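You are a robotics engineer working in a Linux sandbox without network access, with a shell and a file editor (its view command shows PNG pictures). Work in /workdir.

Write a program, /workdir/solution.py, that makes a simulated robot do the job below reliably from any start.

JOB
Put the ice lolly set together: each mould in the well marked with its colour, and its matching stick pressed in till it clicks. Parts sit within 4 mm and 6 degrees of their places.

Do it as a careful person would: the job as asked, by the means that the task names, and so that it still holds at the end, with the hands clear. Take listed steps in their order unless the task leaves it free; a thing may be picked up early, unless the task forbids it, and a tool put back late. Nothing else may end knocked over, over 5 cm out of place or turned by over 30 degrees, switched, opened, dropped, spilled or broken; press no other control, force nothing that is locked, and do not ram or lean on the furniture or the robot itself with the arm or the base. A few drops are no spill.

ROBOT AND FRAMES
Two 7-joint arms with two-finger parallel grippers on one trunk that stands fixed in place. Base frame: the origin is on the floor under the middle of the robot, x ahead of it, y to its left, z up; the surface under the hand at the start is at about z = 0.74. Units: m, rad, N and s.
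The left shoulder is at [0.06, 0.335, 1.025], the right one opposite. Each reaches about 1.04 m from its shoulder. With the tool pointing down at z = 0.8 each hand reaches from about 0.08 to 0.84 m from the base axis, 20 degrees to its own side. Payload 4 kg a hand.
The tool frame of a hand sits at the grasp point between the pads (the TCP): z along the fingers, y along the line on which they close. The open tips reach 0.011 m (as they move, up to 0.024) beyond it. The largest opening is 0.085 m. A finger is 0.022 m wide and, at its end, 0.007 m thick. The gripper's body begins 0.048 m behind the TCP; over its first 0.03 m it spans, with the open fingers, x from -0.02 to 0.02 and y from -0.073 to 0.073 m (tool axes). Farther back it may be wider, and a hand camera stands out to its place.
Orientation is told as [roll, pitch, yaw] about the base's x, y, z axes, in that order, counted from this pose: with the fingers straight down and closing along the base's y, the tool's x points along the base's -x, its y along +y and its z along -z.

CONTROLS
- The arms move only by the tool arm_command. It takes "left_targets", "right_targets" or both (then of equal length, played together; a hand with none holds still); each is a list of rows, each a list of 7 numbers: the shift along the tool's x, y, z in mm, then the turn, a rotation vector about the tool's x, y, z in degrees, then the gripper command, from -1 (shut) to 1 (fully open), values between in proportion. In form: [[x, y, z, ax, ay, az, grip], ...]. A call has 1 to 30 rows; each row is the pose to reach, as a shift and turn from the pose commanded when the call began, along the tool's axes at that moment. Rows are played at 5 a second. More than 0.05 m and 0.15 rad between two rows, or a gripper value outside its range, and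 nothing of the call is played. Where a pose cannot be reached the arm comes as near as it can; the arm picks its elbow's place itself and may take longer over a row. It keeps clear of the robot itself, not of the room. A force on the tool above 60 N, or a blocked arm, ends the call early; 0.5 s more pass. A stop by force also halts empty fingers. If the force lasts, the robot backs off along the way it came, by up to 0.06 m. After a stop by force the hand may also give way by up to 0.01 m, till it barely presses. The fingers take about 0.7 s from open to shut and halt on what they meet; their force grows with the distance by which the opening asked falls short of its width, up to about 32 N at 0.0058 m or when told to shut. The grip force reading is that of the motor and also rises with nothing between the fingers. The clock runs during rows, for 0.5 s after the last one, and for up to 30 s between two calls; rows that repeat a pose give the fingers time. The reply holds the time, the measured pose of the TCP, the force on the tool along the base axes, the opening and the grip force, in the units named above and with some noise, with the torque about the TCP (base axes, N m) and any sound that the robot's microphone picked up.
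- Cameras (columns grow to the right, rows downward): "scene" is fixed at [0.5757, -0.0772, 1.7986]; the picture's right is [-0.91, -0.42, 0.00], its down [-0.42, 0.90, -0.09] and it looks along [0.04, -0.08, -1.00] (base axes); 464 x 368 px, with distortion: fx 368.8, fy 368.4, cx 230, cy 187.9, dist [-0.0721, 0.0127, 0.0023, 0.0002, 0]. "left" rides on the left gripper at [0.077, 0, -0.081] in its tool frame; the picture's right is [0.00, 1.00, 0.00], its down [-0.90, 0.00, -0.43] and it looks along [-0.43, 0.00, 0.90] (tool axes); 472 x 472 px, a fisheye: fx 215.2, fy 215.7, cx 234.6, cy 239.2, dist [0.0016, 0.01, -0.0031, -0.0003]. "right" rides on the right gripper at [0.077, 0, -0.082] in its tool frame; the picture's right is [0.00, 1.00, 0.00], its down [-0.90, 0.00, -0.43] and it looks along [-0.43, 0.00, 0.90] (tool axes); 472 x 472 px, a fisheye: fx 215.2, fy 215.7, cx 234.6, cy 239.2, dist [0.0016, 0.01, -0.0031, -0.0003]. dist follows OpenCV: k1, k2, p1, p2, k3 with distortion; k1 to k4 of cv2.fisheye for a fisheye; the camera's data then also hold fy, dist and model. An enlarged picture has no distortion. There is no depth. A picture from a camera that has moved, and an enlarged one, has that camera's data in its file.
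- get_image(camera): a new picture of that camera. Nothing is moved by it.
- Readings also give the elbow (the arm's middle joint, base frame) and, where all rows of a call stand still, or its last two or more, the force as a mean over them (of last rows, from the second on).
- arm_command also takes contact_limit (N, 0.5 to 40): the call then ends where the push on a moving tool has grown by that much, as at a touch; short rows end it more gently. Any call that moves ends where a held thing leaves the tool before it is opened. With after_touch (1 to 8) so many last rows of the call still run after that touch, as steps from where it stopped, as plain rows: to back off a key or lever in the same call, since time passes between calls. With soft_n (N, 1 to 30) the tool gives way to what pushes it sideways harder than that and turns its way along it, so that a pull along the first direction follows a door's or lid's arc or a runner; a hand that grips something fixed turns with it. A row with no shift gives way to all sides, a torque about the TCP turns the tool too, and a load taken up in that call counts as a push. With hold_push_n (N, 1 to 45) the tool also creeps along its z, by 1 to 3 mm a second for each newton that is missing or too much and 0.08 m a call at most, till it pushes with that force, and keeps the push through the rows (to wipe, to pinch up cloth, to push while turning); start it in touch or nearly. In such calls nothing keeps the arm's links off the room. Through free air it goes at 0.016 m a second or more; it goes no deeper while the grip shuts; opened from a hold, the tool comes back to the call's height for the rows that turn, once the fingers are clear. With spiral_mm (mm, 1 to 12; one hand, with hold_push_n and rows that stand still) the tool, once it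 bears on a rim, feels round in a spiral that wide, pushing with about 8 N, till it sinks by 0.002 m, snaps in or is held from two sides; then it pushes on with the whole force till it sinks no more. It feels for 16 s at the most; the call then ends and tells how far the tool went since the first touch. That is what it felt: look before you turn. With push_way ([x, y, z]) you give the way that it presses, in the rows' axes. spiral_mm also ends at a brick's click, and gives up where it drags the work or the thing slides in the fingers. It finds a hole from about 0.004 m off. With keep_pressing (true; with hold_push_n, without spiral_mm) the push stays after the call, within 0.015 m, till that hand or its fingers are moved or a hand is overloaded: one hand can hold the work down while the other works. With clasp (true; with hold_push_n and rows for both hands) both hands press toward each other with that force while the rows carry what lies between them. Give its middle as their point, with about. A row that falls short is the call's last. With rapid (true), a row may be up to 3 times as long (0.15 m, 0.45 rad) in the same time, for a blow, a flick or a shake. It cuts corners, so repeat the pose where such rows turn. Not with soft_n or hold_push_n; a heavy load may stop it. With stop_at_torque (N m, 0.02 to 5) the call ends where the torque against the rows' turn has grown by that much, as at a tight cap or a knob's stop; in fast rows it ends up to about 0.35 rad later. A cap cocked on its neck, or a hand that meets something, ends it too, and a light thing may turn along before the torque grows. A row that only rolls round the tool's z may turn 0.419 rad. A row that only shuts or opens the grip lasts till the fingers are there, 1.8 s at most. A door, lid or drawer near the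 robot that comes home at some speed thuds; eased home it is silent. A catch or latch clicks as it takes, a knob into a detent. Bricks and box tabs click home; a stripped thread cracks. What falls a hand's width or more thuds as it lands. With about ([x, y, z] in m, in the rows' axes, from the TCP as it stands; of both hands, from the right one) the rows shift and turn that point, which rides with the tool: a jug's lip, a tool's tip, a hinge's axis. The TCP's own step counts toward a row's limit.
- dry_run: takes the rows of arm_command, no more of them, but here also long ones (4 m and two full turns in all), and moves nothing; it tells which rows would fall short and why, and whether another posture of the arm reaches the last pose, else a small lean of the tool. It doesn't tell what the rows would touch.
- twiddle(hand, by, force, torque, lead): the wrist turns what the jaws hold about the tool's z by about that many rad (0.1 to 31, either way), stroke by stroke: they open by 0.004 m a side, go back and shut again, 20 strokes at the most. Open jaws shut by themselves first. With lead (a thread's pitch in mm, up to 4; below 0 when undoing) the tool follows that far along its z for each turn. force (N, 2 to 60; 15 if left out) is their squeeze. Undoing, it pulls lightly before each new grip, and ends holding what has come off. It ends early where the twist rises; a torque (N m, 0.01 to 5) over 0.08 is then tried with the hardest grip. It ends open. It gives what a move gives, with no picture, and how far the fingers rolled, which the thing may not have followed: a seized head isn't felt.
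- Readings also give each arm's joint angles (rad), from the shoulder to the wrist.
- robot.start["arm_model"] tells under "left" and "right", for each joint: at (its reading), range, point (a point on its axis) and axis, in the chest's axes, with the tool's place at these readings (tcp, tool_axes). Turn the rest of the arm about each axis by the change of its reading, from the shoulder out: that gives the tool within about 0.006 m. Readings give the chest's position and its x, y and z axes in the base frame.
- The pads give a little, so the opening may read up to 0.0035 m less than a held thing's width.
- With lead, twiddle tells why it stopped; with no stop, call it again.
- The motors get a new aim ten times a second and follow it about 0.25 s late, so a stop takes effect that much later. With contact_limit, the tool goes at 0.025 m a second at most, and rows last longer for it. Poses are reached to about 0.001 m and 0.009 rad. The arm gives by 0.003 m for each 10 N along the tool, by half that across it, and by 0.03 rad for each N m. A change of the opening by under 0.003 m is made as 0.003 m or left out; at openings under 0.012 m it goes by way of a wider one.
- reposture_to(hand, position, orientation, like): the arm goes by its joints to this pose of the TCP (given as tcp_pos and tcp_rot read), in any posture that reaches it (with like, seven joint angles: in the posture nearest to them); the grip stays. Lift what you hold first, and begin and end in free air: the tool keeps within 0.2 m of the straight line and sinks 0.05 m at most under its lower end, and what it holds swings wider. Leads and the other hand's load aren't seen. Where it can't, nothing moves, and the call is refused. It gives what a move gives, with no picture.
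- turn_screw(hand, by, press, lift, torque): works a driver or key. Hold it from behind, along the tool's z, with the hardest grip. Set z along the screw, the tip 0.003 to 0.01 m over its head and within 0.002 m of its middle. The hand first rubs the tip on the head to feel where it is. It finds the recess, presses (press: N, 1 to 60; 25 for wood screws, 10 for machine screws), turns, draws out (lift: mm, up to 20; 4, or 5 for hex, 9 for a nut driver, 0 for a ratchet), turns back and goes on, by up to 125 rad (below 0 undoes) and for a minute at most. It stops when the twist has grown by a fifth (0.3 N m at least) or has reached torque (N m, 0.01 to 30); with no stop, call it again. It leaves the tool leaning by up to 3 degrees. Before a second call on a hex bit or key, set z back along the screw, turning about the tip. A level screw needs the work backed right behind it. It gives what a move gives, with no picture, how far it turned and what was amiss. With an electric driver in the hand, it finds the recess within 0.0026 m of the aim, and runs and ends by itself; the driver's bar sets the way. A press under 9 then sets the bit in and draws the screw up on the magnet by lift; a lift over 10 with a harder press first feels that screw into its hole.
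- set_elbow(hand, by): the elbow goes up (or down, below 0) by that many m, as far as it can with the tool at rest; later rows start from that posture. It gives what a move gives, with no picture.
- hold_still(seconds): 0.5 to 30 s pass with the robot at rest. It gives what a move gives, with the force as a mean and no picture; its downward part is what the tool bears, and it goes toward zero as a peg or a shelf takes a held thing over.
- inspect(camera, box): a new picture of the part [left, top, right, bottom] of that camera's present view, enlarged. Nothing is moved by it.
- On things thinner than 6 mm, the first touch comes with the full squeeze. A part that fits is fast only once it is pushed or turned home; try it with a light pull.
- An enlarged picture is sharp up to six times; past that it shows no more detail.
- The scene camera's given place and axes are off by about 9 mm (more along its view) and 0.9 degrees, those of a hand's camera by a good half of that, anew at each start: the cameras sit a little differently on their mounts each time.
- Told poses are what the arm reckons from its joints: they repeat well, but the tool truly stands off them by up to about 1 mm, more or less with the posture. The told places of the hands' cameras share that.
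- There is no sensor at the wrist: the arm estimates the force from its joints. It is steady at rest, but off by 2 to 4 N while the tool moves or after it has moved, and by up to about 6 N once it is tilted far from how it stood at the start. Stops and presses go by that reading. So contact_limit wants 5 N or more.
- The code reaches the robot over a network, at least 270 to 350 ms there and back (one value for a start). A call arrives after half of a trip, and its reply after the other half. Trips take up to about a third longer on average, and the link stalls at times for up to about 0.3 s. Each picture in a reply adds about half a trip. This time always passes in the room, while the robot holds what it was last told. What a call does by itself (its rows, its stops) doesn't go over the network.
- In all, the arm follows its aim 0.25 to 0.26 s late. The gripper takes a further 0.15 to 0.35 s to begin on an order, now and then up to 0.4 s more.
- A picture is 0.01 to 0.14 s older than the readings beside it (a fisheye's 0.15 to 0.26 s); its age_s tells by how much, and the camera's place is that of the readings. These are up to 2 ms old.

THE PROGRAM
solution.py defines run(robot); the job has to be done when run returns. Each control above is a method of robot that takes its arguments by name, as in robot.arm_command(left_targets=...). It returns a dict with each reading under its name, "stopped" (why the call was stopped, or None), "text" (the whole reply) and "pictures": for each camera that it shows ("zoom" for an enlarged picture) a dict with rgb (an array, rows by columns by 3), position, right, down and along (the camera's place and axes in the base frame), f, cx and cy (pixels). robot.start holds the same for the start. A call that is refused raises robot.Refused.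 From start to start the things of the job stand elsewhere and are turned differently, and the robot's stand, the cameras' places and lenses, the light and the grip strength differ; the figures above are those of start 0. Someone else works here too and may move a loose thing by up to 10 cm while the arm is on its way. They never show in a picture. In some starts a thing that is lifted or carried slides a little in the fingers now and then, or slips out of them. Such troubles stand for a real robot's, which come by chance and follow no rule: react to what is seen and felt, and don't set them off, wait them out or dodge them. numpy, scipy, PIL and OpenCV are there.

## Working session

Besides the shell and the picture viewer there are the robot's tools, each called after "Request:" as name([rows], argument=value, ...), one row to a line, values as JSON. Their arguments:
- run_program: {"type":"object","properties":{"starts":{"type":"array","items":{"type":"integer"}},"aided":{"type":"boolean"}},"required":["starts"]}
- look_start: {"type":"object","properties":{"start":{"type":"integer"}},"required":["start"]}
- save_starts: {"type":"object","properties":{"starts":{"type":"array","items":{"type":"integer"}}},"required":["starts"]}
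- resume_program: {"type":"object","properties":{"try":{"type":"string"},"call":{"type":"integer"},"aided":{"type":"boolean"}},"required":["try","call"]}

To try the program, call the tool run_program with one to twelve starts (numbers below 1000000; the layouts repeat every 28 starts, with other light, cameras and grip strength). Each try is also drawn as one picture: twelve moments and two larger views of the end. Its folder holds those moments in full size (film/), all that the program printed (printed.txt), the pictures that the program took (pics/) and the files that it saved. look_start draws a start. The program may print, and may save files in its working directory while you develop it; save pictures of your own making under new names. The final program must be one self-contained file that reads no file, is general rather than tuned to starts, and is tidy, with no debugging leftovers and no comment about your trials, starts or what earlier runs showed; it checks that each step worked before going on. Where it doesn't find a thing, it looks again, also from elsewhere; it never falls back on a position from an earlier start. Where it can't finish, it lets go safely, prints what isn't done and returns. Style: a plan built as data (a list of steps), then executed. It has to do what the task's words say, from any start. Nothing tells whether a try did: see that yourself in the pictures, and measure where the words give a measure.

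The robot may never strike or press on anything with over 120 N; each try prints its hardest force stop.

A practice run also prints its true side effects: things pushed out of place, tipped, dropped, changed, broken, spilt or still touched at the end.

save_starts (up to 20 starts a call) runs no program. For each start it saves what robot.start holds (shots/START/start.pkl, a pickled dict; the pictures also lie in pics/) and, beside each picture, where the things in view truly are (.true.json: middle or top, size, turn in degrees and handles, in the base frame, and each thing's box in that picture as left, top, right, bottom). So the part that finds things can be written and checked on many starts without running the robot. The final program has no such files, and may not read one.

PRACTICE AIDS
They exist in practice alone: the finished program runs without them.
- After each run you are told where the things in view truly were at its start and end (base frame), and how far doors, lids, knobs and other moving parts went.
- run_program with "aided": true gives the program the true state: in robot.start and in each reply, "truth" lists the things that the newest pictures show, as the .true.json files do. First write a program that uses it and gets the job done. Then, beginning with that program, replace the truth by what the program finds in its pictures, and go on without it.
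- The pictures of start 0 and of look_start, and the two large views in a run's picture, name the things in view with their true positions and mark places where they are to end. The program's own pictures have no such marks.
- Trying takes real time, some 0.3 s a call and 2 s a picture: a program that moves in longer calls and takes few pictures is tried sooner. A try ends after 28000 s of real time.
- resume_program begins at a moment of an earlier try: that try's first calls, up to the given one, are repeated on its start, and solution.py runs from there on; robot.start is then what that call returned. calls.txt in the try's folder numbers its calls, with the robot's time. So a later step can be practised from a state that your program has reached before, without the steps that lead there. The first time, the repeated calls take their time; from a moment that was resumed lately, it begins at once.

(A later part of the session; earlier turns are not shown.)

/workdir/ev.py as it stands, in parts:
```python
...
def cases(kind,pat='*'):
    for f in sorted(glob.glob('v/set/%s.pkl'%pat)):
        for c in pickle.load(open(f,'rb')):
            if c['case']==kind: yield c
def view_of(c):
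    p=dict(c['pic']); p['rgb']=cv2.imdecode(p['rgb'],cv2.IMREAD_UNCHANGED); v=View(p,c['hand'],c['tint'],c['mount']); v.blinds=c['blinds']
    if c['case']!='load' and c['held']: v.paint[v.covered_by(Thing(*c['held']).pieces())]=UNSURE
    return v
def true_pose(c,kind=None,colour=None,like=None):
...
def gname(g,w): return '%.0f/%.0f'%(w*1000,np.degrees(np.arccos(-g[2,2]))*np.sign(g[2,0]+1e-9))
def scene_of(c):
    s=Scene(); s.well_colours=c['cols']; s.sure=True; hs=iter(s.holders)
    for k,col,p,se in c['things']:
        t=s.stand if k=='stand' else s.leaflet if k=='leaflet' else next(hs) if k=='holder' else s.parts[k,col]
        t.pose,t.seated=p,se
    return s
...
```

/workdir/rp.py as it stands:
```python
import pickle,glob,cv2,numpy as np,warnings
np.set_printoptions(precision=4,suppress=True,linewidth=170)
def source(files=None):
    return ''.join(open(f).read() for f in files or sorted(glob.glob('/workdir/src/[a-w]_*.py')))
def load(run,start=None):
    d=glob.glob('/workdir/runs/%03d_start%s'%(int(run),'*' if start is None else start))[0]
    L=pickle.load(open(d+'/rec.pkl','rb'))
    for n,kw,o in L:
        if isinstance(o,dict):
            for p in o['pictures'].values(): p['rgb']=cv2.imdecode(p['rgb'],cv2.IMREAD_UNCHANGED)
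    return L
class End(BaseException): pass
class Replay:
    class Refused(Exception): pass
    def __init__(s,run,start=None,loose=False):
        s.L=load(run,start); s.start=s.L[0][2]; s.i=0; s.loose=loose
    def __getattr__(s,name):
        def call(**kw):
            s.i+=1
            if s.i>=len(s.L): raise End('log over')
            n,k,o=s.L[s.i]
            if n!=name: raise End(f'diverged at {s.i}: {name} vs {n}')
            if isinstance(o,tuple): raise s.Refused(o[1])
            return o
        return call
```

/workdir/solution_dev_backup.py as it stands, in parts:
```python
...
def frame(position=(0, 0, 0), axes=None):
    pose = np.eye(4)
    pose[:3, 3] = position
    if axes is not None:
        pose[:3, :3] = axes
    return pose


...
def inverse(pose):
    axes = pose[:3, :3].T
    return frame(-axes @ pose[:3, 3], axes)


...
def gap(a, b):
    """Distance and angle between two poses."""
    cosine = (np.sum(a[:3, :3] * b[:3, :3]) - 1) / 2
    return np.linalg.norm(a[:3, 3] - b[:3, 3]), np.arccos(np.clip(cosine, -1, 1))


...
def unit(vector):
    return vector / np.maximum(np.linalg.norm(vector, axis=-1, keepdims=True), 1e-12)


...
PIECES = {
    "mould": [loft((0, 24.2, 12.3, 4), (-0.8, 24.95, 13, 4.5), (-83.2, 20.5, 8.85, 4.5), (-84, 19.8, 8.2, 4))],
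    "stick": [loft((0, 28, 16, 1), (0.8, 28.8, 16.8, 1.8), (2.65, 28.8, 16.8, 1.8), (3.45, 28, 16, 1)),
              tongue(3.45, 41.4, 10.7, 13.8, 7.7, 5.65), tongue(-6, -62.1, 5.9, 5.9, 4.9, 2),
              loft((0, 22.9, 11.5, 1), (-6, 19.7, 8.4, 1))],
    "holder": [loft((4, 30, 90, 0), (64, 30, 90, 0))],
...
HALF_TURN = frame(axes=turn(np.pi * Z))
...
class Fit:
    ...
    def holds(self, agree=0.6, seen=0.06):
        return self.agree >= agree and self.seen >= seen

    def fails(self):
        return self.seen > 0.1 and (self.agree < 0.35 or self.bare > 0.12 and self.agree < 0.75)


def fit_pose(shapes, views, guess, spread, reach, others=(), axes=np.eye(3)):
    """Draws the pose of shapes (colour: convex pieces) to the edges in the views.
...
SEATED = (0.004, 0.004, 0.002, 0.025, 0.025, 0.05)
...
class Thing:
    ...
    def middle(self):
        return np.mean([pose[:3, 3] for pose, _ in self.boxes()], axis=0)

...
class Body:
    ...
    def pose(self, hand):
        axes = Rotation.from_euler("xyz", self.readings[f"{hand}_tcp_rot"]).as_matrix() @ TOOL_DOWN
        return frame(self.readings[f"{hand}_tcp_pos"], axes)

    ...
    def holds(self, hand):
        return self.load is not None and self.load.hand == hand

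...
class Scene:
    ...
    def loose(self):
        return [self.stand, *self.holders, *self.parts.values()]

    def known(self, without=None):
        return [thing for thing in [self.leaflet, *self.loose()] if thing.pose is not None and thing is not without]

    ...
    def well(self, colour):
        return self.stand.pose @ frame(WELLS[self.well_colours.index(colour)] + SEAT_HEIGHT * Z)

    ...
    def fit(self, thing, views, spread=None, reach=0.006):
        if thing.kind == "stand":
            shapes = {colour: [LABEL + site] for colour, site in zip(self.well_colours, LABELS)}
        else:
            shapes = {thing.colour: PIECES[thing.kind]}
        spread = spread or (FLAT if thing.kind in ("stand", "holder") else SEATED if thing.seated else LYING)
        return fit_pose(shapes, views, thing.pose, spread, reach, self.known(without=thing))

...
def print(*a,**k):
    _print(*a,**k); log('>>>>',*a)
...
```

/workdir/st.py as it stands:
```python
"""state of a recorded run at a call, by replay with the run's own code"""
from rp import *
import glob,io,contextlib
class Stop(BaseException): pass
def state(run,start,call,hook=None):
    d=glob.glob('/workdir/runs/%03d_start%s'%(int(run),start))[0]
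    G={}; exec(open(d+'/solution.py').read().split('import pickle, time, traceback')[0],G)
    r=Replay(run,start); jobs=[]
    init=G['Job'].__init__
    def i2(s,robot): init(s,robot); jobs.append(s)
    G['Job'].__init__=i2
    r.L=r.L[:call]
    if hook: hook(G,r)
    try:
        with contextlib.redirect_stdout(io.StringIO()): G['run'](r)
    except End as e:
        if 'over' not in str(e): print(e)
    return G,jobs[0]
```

```bash
cd /workdir && cat > ev3.py <<'EOF'
from ev import *
from multiprocessing import Pool
C=[c for c in cases('load') if not (c['run']=='012_start3' and c['call']>240) and not (c['run']=='014_start4' and c['call']>550)]
def one(i):
    c=C[i]; k,col=c['thing'][:2]; g=c['tool']@inverse(c['grasp0']); T,_=true_pose(c,like=g)
    if T is None: return None
    v=view_of(c); oth=[t for t in scene_of(c).known() if t.colour==col]; out=[]
    pt=frame((0,0,-0.0425 if k=='mould' else -0.01))
    E=lambda P:(P@pt)[:3,3]*1000-(T@pt)[:3,3]*1000
    fs=[fit_pose({col:PIECES[k]},[v],g,sp,reach,oth,c['tool'][:3,:3]) for sp,reach in (((.0012,.0012,.0012,.015,.015,.015),.004),((.005,.002,.005,.03,.06,.03),.007))]
    d,a=gap(fs[0].pose,fs[1].pose)
    return (c['run'],c['call'],k,gname(c['grasp0'],c['gwidth']),np.r_[[np.linalg.norm(E(p)) for p in (g,fs[0].pose,fs[1].pose)],fs[0].agree,fs[1].agree,fs[1].seen,d*1000,np.degrees(a),gap(g,fs[1].pose)[0]*1000],T[:3,:3].T@E(fs[1].pose),T[:3,:3].T@E(g))
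if __name__=='__main__':
    R=[r for r in Pool(2).map(one,range(len(C))) if r]; pickle.dump(R,open('v/ev3.pkl','wb'))
    np.set_printoptions(precision=2,suppress=True,linewidth=200)
    S=collections.defaultdict(list)
    for r in R: S[r[2:4]].append(r[4])
    for k,v in sorted(S.items()): v=np.array(v); print(k,len(v),'mean',v.mean(0)[:6],'max',v.max(0)[:3])
    for r in R:
        if r[4][6]>1.5 or r[4][7]>1.5 or r[4][:3].max()>3: print(*r[:5])
EOF
time python3 ev3.py
```

```text
('mould', '26/-25') 138 mean [1.49 1.33 1.07 0.93 0.94 0.19] max [10.61  9.71  2.16]
('mould', '26/-36') 9 mean [1.48 1.15 1.16 0.92 0.93 0.19] max [2.27 1.71 1.76]
('mould', '50/-25') 12 mean [0.99 1.09 1.17 0.89 0.88 0.22] max [1.79 1.55 1.72]
('mould', '50/-36') 3 mean [1.09 0.68 0.66 0.87 0.88 0.23] max [1.37 0.91 1.  ]
('stick', '12/-106') 3 mean [1.94 1.83 1.48 0.81 0.87 0.08] max [2.51 2.58 1.91]
('stick', '12/-132') 1 mean [1.9  2.16 3.61 0.91 0.87 0.05] max [1.9  2.16 3.61]
('stick', '12/-150') 4 mean [0.86 0.87 1.   0.99 0.98 0.1 ] max [1.47 1.22 1.08]
('stick', '12/-30') 12 mean [1.1  0.69 0.85 0.85 0.84 0.2 ] max [1.63 1.09 2.19]
('stick', '12/106') 2 mean [2.01 1.79 1.85 0.91 0.91 0.27] max [2.57 1.91 1.9 ]
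('stick', '12/130') 2 mean [2.94 1.14 1.11 0.98 0.98 0.28] max [3.11 1.27 1.21]
('stick', '12/18') 3 mean [4.09 3.6  1.82 0.94 0.99 0.11] max [4.32 3.86 1.95]
('stick', '28/-106') 10 mean [1.45 1.16 1.28 0.92 0.91 0.29] max [2.52 1.89 2.01]
('stick', '28/-122') 14 mean [1.33 1.12 1.07 0.97 0.97 0.21] max [2.11 1.67 1.69]
('stick', '28/-30') 3 mean [1.52 1.05 1.   0.85 0.85 0.27] max [1.6  1.35 1.36]
('stick', '28/-44') 3 mean [1.44 0.73 0.54 0.83 0.83 0.3 ] max [1.64 0.85 0.71]
('stick', '28/-50') 99 mean [1.51 1.09 1.13 0.87 0.87 0.3 ] max [3.51 2.16 2.23]
('stick', '28/-58') 15 mean [1.52 1.12 1.2  0.88 0.88 0.31] max [2.5  1.84 1.89]
('stick', '28/-66') 8 mean [1.04 0.89 0.92 0.88 0.88 0.31] max [1.3  1.41 1.4 ]
('stick', '28/-75') 6 mean [1.09 1.33 1.56 0.84 0.84 0.3 ] max [1.68 1.99 2.1 ]
('stick', '28/106') 18 mean [1.44 1.28 1.32 0.86 0.86 0.17] max [2.35 2.29 2.23]
('stick', '28/122') 4 mean [1.5  1.23 0.99 0.82 0.8  0.15] max [2.01 1.65 1.6 ]
('stick', '28/75') 3 mean [1.98 1.46 1.54 0.99 0.99 0.1 ] max [2.2  1.59 1.85]
014_start1 486 stick 12/130 [3.11 1.   1.   0.99 0.99 0.28 0.02 0.53 2.41]
014_start11 173 mould 26/-25 [1.29 1.07 0.47 0.9  0.88 0.19 1.71 1.05 2.04]
014_start11 198 mould 26/-25 [7.69 7.39 0.99 0.77 0.97 0.18 6.53 0.79 7.44]
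014_start11 205 mould 26/-25 [10.61  9.71  0.35  0.77  0.99  0.19  9.68  0.52 10.84]
014_start11 208 mould 26/-25 [10.2   9.56  0.8   0.78  1.    0.19  9.34  0.91 10.38]
014_start11 233 mould 26/-25 [3.21 1.33 1.09 0.94 0.95 0.19 0.83 0.36 3.25]
014_start11 236 mould 26/-25 [3.17 1.36 1.04 0.95 0.95 0.19 0.68 0.26 3.32]
014_start11 260 mould 26/-25 [4.03 1.12 0.23 0.95 0.94 0.19 1.08 0.11 3.88]
014_start11 263 mould 26/-25 [3.7  1.17 0.57 0.93 0.88 0.19 0.99 0.53 4.07]
014_start2 270 mould 50/-36 [1.37 0.91 1.   0.85 0.88 0.22 1.9  1.23 2.67]
014_start4 289 stick 28/106 [0.96 1.28 1.68 0.83 0.84 0.17 0.21 1.59 0.89]
014_start4 294 stick 28/106 [1.34 1.17 1.26 0.85 0.86 0.17 0.27 1.89 0.98]
014_start4 497 stick 12/-30 [1.33 1.09 2.19 0.8  0.78 0.2  1.89 2.03 2.42]
014_start4 521 stick 12/18 [4.32 3.86 1.95 0.91 0.98 0.11 1.97 4.12 2.61]
014_start4 526 stick 12/18 [3.69 3.31 1.78 0.97 0.98 0.1  1.12 4.06 1.88]
014_start4 546 stick 12/18 [4.28 3.64 1.72 0.95 1.   0.11 1.68 4.06 2.52]
014_start5 303 stick 28/106 [1.15 0.95 0.81 0.83 0.85 0.16 0.45 1.69 1.1 ]
014_start5 308 stick 28/106 [0.85 1.02 1.23 0.86 0.84 0.17 0.27 1.62 1.45]
014_start5 370 stick 28/106 [0.57 0.65 1.16 0.85 0.87 0.15 0.41 2.19 0.41]
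014_start5 375 stick 28/106 [0.93 1.27 1.51 0.83 0.84 0.15 0.28 2.33 1.43]
014_start5 517 stick 12/-106 [2.37 2.58 1.46 0.69 0.88 0.08 2.59 2.68 2.17]
014_start7 274 stick 28/106 [0.92 1.1  1.2  0.84 0.84 0.16 0.22 1.97 0.6 ]
014_start7 281 stick 28/106 [1.57 1.75 2.03 0.85 0.85 0.16 0.6  1.77 1.06]
014_start7 309 stick 28/-50 [3.51 1.63 1.45 0.86 0.85 0.3  0.78 0.28 2.52]
014_start7 546 stick 12/-132 [1.9  2.16 3.61 0.91 0.87 0.05 1.47 0.16 1.76]
real	0m9.040s
user	0m15.180s
sys	0m1.484s
```

```bash
cd /workdir && cat mkset.py | head -50; cat rp.py; cat > ev4.py <<'EOF'
from ev import *
from multiprocessing import Pool
C=list(cases('round'))
def tr(c,t):
    best=None
    for u in c['truth'] or []:
        n={'holder':'stick holder','stand':'lolly stand'}.get(t.kind,f'{t.colour} lolly {t.kind}')
        if u['name']==n:
            P=t.pose@frame((0,0,{'mould':-.0425,'stick':-.010,'stand':.02,'holder':.032}[t.kind]))
            d=np.linalg.norm(P[:3,3]-u['centre'])*1000
            best=d if best is None else min(best,d)
    return -1 if best is None else best
def one(i):
    c=C[i]; s=scene_of(c); v=view_of(c); out=[]
    for t in s.loose():
        if t.pose is None: continue
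        dist=np.linalg.norm(v.pose[:3,3]-t.middle())
        if np.linalg.norm(t.middle()-c['point'])<0.33:
            f=s.fit(t,[v]); out.append((c['run'],c['call'],str(t),dist,np.linalg.norm(t.middle()-c['point']),f.seen,f.agree,f.bare,gap(f.pose,t.pose)[0]*1000,tr(c,t),f.fails() or f.holds(.8,.15) and gap(f.pose,t.pose)[0]>.008))
    return out
if __name__=='__main__':
    print(C[0].keys())
    R=sum(Pool(2).map(one,range(len(C))),[]); pickle.dump(R,open('v/ev4.pkl','wb')); print(len(C),len(R))
    for r in R:
        if r[-1] or 300>r[-2]>7: print(*r[:3],*['%.2f'%x for x in r[3:-1]],r[-1])
EOF
time python3 ev4.py | cut -c1-200 | head -120
```

```text
import os; os.environ['OPENBLAS_NUM_THREADS']='1'
from st import *
import sys,copy
def run(d):
    rn,st=int(d.split('/')[1][:3]),d.split('start')[1]; cases=[]
    def hook(G,r):
        B,J,S=G['Body'],G['Job'],G['Scene']; look=B.look; last={}
        def look2(s,*a,**k):
            v=look(s,*a,**k); last['v']=v; last['i']=r.i; return v
        B.look=look2
        def snap(job): return [(t.kind,t.colour,t.pose.copy(),t.seated) for t in job.scene.known()]
        def pack(job,kind,thing,pose,things,**k):
            v=last['v']; o=r.L[last['i']][2]; p=list(o['pictures'].values())[0]
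            return dict(k,case=kind,run=d[5:],call=last['i'],thing=(thing.kind,thing.colour,pose,thing.seated),things=things,truth=o.get('truth'),
                pic={**p,'rgb':cv2.imencode('.png',p['rgb'])[1]},hand=v.camera,tint=job.body.tints[v.camera],mount=job.body.mounts[v.camera],blinds=v.blinds,tool=job.body.pose(v.camera),
                width=job.body.width(v.camera),cols=job.scene.well_colours,held=None if job.body.load is None else (job.body.load.part.kind,job.body.load.part.colour,job.body.held().pose))
        ml,me,cr=J.measure_load,J.measure,J.check_round
        first={}
        def ml2(job):
            h=job.body.held(); things=snap(job); load=job.body.load; g0=first.setdefault(id(load),(load,load.grip))[1]
            ok=ml(job); cases.append(pack(job,'load',h,h.pose,things,grasp0=g0.grasp,gwidth=g0.width,after=job.body.held().pose,ok=ok)); return ok
        def me2(job,hand,thing,*a,**k):
            p=thing.pose.copy(); things=snap(job)
            try: return me(job,hand,thing,*a,**k)
            finally: cases.append(pack(job,'measure',thing,p,things,after=thing.pose))
        def cr2(job,hand,point,*a,**k):
            things=snap(job)
            try: return cr(job,hand,point,*a,**k)
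            finally: cases.append(pack(job,'round',job.scene.stand,None,things,point=point))
        J.measure_load,J.measure,J.check_round=ml2,me2,cr2
    try: state(rn,st,1000,hook)
    except Exception as e: print(d,repr(e))
    pickle.dump(cases,open('v/set/%s.pkl'%d[5:],'wb')); print(d,len(cases),cases[-1]['call'],flush=True)
if __name__=='__main__':
    from multiprocessing import Pool
    Pool(2).map(run,sorted(sum([glob.glob('runs/%03d_start*'%int(r)) for r in sys.argv[1:]],[])),1)
import pickle,glob,cv2,numpy as np,warnings
np.set_printoptions(precision=4,suppress=True,linewidth=170)
def source(files=None):
    return ''.join(open(f).read() for f in files or sorted(glob.glob('/workdir/src/[a-w]_*.py')))
def load(run,start=None):
    d=glob.glob('/workdir/runs/%03d_start%s'%(int(run),'*' if start is None else start))[0]
    L=pickle.load(open(d+'/rec.pkl','rb'))
    for n,kw,o in L:
        if isinstance(o,dict):
            for p in o['pictures'].values(): p['rgb']=cv2.imdecode(p['rgb'],cv2.IMREAD_UNCHANGED)
    return L
class End(BaseException): pass
class Replay:
    class Refused(Exception): pass
    def __init__(s,run,start=None,loose=False):
        s.L=load(run,start); s.start=s.L[0][2]; s.i=0; s.loose=loose
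    def __getattr__(s,name):
        def call(**kw):
            s.i+=1
            if s.i>=len(s.L): raise End('log over')
            n,k,o=s.L[s.i]
            if n!=name: raise End(f'diverged at {s.i}: {name} vs {n}')
            if isinstance(o,tuple): raise s.Refused(o[1])
            return o
        return call
dict_keys(['point', 'case', 'run', 'call', 'thing', 'things', 'truth', 'pic', 'hand', 'tint', 'mount', 'blinds', 'tool', 'width', 'cols', 'held'])
340 2814
012_start3 369 purple stick 0.26 0.19 0.29 0.08 0.40 8.28 14.01 True
012_start3 542 stand 0.23 0.11 0.08 0.34 0.14 5.76 13.08 False
012_start3 542 blue mould 0.22 0.08 0.06 0.82 0.00 8.17 13.16 False
012_start3 542 green mould 0.21 0.04 0.13 0.02 0.66 0.89 21.84 True
012_start3 542 orange mould 0.19 0.11 0.06 0.00 0.94 0.00 13.71 False
012_start3 542 red mould 0.18 0.08 0.08 0.05 0.67 2.83 20.70 False
012_start3 542 blue stick 0.20 0.08 0.11 0.87 0.00 10.68 13.25 False
012_start3 557 green mould 0.24 0.21 0.01 1.00 0.00 5.39 7.99 False
012_start3 567 wood holder 0.32 0.22 0.47 0.89 0.00 6.12 7.15 False
012_start3 579 green mould 0.22 0.17 0.00 0.00 0.00 0.00 7.99 False
012_start3 595 green mould 0.22 0.17 0.05 1.00 0.00 1.09 7.99 False
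012_start3 607 green mould 0.22 0.17 0.00 0.00 0.00 0.00 7.99 False
014_start11 499 orange stick 0.23 0.00 0.30 0.95 0.00 12.26 12.01 True
014_start2 172 stand 0.45 0.31 0.25 0.53 0.14 0.41 0.73 True
014_start2 189 stand 0.45 0.31 0.25 0.55 0.31 0.98 0.74 True
014_start4 126 stand 0.47 0.33 0.37 0.71 0.21 0.66 1.60 True
014_start4 142 stand 0.47 0.33 0.37 0.68 0.24 1.29 1.99 True
014_start5 528 green stick 0.23 0.00 0.30 0.95 0.00 9.80 7.89 True
real	0m24.321s
user	0m46.094s
sys	0m1.352s
```

```bash
cd /workdir && cat > ev5.py <<'EOF'
from ev import *
from multiprocessing import Pool
C=[c for c in cases('measure') if c['thing'][0]=='mould' and c['thing'][3] and c['held'] and not (c['run']=='012_start3' and c['call']>240) and not (c['run']=='014_start4' and c['call']>550)]
def one(i):
    c=C[i]; s=scene_of(c); t=s.parts['mould',c['thing'][1]]; v=view_of(c); T,_=true_pose(c,like=t.pose)
    if T is None: return None
    E=lambda P:np.linalg.norm((P[:2,3]-T[:2,3])*1000)
    p0=t.pose.copy(); w=s.well(t.colour)
    if gap(w,p0)[1]>2: w=w@HALF_TURN
    out=[E(p0),E(w)]
    for g,sp in ((p0,SEATED),(p0,(.003,.003,.001,.01,.01,.03)),(w,(.003,.003,.001,.01,.01,.03)),(w,(.002,.002,.0007,.006,.006,.03)),(w,(.004,.004,.0005,.004,.004,.03))):
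        t.pose=g; f=s.fit(t,[v],sp,0.008); out.append(E(f.pose))
    return c['run'],c['call'],t.colour,np.array(out),f.seen,f.agree,round(float(np.degrees(np.arcsin(-unit(T[:3,3]-v.pose[:3,3])[2]))))
if __name__=='__main__':
    R=[r for r in Pool(2).map(one,range(len(C))) if r]
    np.set_printoptions(precision=2,suppress=True,linewidth=200)
    A=np.array([r[3] for r in R]); print(len(A),A.mean(0),A.max(0),np.percentile(A,90,axis=0))
    for r in R:
        if r[3].max()>2.3 or r[4]<0.08 or r[5]<0.7: print(*r[:4],'%.2f %.2f'%r[4:6],r[6])
EOF
time python3 ev5.py
```

```text
100 [1.36 0.95 1.14 1.16 0.92 0.89 0.95] [4.   2.19 4.12 3.83 2.29 2.29 2.41] [2.53 1.91 2.13 2.04 1.57 1.54 1.65]
012_start0 311 purple [3.84 1.32 1.43 1.58 0.94 0.97 0.95] 0.13 0.95 45
013_start3 286 purple [2.74 1.45 3.01 2.56 1.61 1.49 1.5 ] 0.12 0.90 41
013_start3 289 purple [3.78 1.45 4.12 3.83 1.37 1.08 0.81] 0.13 0.88 33
013_start3 319 purple [4.   0.64 3.16 3.34 1.49 1.43 1.51] 0.13 0.91 58
013_start3 322 purple [2.63 0.64 2.12 2.3  1.12 1.05 1.07] 0.12 0.85 53
013_start3 462 yellow [2.73 0.52 2.91 2.77 1.01 0.88 0.98] 0.13 0.86 33
013_start3 490 yellow [3.49 0.52 2.5  2.69 1.02 0.96 1.08] 0.13 0.93 58
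014_start1 623 red [0.36 1.97 2.51 1.78 1.43 0.88 1.21] 0.14 1.00 32
014_start1 626 red [2.91 1.97 3.37 3.45 1.77 1.08 1.71] 0.14 0.98 23
014_start4 527 green [1.77 0.89 1.77 1.77 0.89 0.89 0.89] 0.00 0.00 82
014_start4 547 green [1.32 1.87 1.32 1.32 1.87 1.87 1.87] 0.00 0.00 82
014_start7 310 purple [2.85 0.51 0.8  1.14 0.42 0.42 0.48] 0.13 0.89 49
014_start7 451 green [2.52 1.38 0.45 0.46 0.39 0.39 0.38] 0.13 0.94 49
014_start7 520 yellow [3.01 1.73 1.09 1.2  0.65 0.58 0.68] 0.13 0.97 48
014_start7 827 red [1.23 0.76 2.18 2.07 2.29 2.29 2.4 ] 0.13 0.98 47
014_start7 830 red [2.46 0.76 2.38 2.45 2.24 2.25 2.41] 0.13 0.99 43
real	0m3.869s
user	0m6.609s
sys	0m0.188s
```

```bash
cd /workdir && cat > ev6.py <<'EOF'
from ev import *
from multiprocessing import Pool
C=[c for c in cases('measure')]
def one(i):
    c=C[i]; s=scene_of(c); k=c['thing'][0]; t=s.stand if k=='stand' else s.parts[k,c['thing'][1]]; v=view_of(c); T,_=true_pose(c,like=t.pose)
    if T is None: return None
    if k=='stand': T=T@frame((0,0,0))
    f=s.fit(t,[v],reach=0.008)
    pt=frame((0,0,{'mould':-.0425,'stick':-.01,'stand':0}[k])); E=lambda P:np.linalg.norm(((P@pt)[:3,3]-(T@pt)[:3,3])*1000)
    out=[(c['run'],c['call'],str(t),t.seated,E(t.pose),E(f.pose),f.seen,f.agree,f.bare)]
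    if k=='mould' and c['held'] and t.seated:
        T,_=true_pose(c,'stand','',like=s.stand.pose); f=s.fit(s.stand,[v],reach=0.008)
    return out
if __name__=='__main__':
    R=sum([r for r in Pool(2).map(one,range(len(C))) if r],[])
    for key in ('stand','mould','stick'):
      for se in (False,True):
        A=np.array([r[4:] for r in R if key in r[2] and r[3]==se])
        if len(A): print(key,se,len(A),A.mean(0).round(2),np.percentile(A,95,axis=0).round(2),np.percentile(A,5,axis=0).round(2))
    for r in R:
        if r[5]>3 or r[6]<0.08 or r[7]<0.7 or r[8]>0.12: print(*r[:4],*['%.2f'%x for x in r[4:]])
EOF
time python3 ev6.py
```

```text
stand False 115 [1.42 1.35 0.37 0.98 0.01] [2.57 2.36 0.55 1.   0.05] [0.66 0.62 0.15 0.92 0.  ]
mould False 110 [1.45 1.36 0.2  0.95 0.02] [2.65 2.58 0.22 1.   0.09] [0.54 0.59 0.18 0.78 0.  ]
mould True 197 [2.07 1.93 0.11 0.82 0.01] [3.46 3.29 0.14 1.   0.06] [0.74 0.75 0.   0.   0.  ]
stick False 221 [1.61 1.22 0.26 0.94 0.  ] [4.68 2.07 0.31 1.   0.  ] [0.49 0.6  0.15 0.86 0.  ]
stick True 47 [1.58 1.14 0.15 0.98 0.  ] [2.91 1.88 0.16 1.   0.  ] [0.75 0.5  0.15 0.92 0.  ]
012_start3 244 purple mould True 3.09 3.40 0.13 0.92 0.00
012_start3 249 purple mould True 68.41 68.19 0.13 0.16 0.37
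012_start3 544 green mould True 21.84 21.84 0.13 0.00 0.68
012_start3 581 yellow mould True 3.59 3.26 0.12 1.00 0.00
012_start3 584 yellow mould True 3.59 4.01 0.13 0.88 0.00
012_start3 799 stand False 1.40 4.28 0.06 0.92 0.08
012_start3 804 stand False 4.76 3.18 0.08 0.90 0.10
012_start3 809 stand False 2.90 4.12 0.07 0.85 0.15
012_start3 812 stand False 4.08 4.19 0.07 0.93 0.07
012_start3 815 stand False 4.82 3.80 0.08 0.90 0.10
013_start3 286 purple mould True 2.96 3.37 0.12 0.88 0.00
013_start3 289 purple mould True 4.29 4.67 0.13 0.91 0.00
013_start3 319 purple mould True 4.69 3.90 0.13 0.92 0.06
013_start3 462 yellow mould True 3.11 3.45 0.13 0.85 0.00
014_start1 626 red mould True 3.42 3.90 0.14 1.00 0.00
014_start4 527 green mould True 2.04 2.04 0.00 0.00 0.00
014_start4 547 green mould True 1.54 1.54 0.00 0.00 0.00
014_start4 567 green mould True 1.58 1.58 0.00 0.00 0.00
014_start4 587 green mould True 1.57 1.57 0.00 0.00 0.00
014_start4 593 yellow mould True 0.43 0.43 0.00 0.00 0.00
014_start4 611 yellow mould True 1.41 1.41 0.00 0.00 0.00
014_start4 648 yellow mould True 2.61 2.61 0.00 0.00 0.00
014_start4 654 orange mould True 1.81 1.81 0.00 0.00 0.00
014_start4 673 orange mould True 1.01 1.01 0.00 0.00 0.00
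014_start4 693 orange mould True 1.43 1.43 0.00 0.00 0.00
014_start4 712 orange mould True 1.03 1.03 0.00 0.00 0.00
014_start4 718 red mould True 1.24 1.24 0.00 0.00 0.00
014_start4 739 red mould True 0.82 0.82 0.00 0.00 0.00
014_start4 759 red mould True 1.02 1.02 0.00 0.00 0.00
014_start4 780 red mould True 1.06 1.06 0.00 0.00 0.00
014_start4 799 green mould True 2.72 2.72 0.00 0.00 0.00
014_start4 819 green mould True 1.63 1.63 0.00 0.00 0.00
014_start4 839 green mould True 1.92 1.92 0.00 0.00 0.00
014_start4 859 green mould True 1.28 1.28 0.00 0.00 0.00
014_start4 865 yellow mould True 1.61 1.61 0.00 0.00 0.00
014_start4 883 yellow mould True 1.88 1.88 0.00 0.00 0.00
014_start4 900 yellow mould True 1.87 1.87 0.00 0.00 0.00
014_start4 917 yellow mould True 2.01 2.01 0.00 0.00 0.00
014_start4 923 orange mould True 1.38 1.38 0.00 0.00 0.00
014_start4 942 orange mould True 0.77 0.77 0.00 0.00 0.00
014_start4 961 orange mould True 1.39 1.39 0.00 0.00 0.00
014_start4 982 orange mould True 1.27 1.27 0.00 0.00 0.00
014_start4 988 red mould True 1.15 1.15 0.00 0.00 0.00
014_start5 556 green mould True 1.73 3.11 0.14 1.00 0.00
014_start5 559 green mould True 3.46 3.51 0.13 1.00 0.00
014_start7 100 purple mould False 2.25 3.03 0.20 0.92 0.01
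014_start7 541 orange stick False 1.83 1.89 0.11 0.65 0.00
real	0m17.208s
user	0m30.051s
sys	0m2.382s
```

```bash
cd /workdir && grep -h "lower" runs/01[34]_start*/log.txt | grep -i snap | awk '{print $3}' | sort -n | tr '\n' ' '; echo; grep "lower" runs/01[34]_start*/log.txt | grep -vi snap | awk '{ if ($3>1.5 || $3<-3) print }' | cut -c1-120
```

```text
-0.5 -0.3 -0.2 -0.1 0.0 0.1 0.1 0.1 0.1 0.1 0.2 0.3 0.3 0.3 0.3 0.3 0.4 0.4 0.4 0.5 0.5 0.5 0.5 0.5 0.6 0.6 0.6 0.7 0.7 1.0 1.0 1.2 1.3 1.6 1.8 2.1 2.4 
runs/013_start3/log.txt:[292] lower 2.4 [-0.6, -2.5, -2.8] True 
runs/013_start3/log.txt:[465] lower 2.7 [2.1, -3.7, -2.3] True 
runs/014_start1/log.txt:[629] lower 6.7 [-0.7, -1.8, 1.4] True 
runs/014_start1/log.txt:[630] lower 5.9 [0.0, -3.0, 1.3] True 
runs/014_start1/log.txt:[649] lower 2.0 [-0.3, -0.6, 1.5] True 
runs/014_start1/log.txt:[650] lower 1.7 [-0.5, -0.9, 2.6] True 
runs/014_start1/log.txt:[687] lower 1.7 [-0.6, -0.5, 1.4] True 
runs/014_start1/log.txt:[707] lower 1.6 [0.0, -1.1, 2.8] True 
runs/014_start1/log.txt:[824] lower 2.0 [0.1, -0.5, 0.3] True 
runs/014_start1/log.txt:[825] lower 1.6 [-0.1, -0.7, 1.9] True 
runs/014_start11/log.txt:[488] lower 7.7 [1.8, 1.8, 1.3] True 
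runs/014_start4/log.txt:[464] lower 2.3 [-0.5, -1.0, 3.4] False 
runs/014_start4/log.txt:[501] lower 5.5 [0.0, 0.6, 2.3] True 
runs/014_start4/log.txt:[503] lower 5.2 [-0.2, 0.9, 4.1] False 
runs/014_start4/log.txt:[505] lower 4.8 [-0.9, 1.4, 4.2] False 
runs/014_start5/log.txt:[257] lower 1.6 [-1.0, -1.3, 2.0] True 
runs/014_start5/log.txt:[378] lower 2.1 [0.5, -1.7, 0.8] True 
runs/014_start5/log.txt:[520] lower 6.5 [-1.3, -0.6, 0.2] True 
runs/014_start7/log.txt:[174] lower 1.8 [-3.2, -1.2, -0.2] False 
runs/014_start7/log.txt:[284] lower 1.8 [0.9, 1.6, 0.8] True 
runs/014_start7/log.txt:[489] lower 2.1 [0.1, -2.5, 1.4] True 
```

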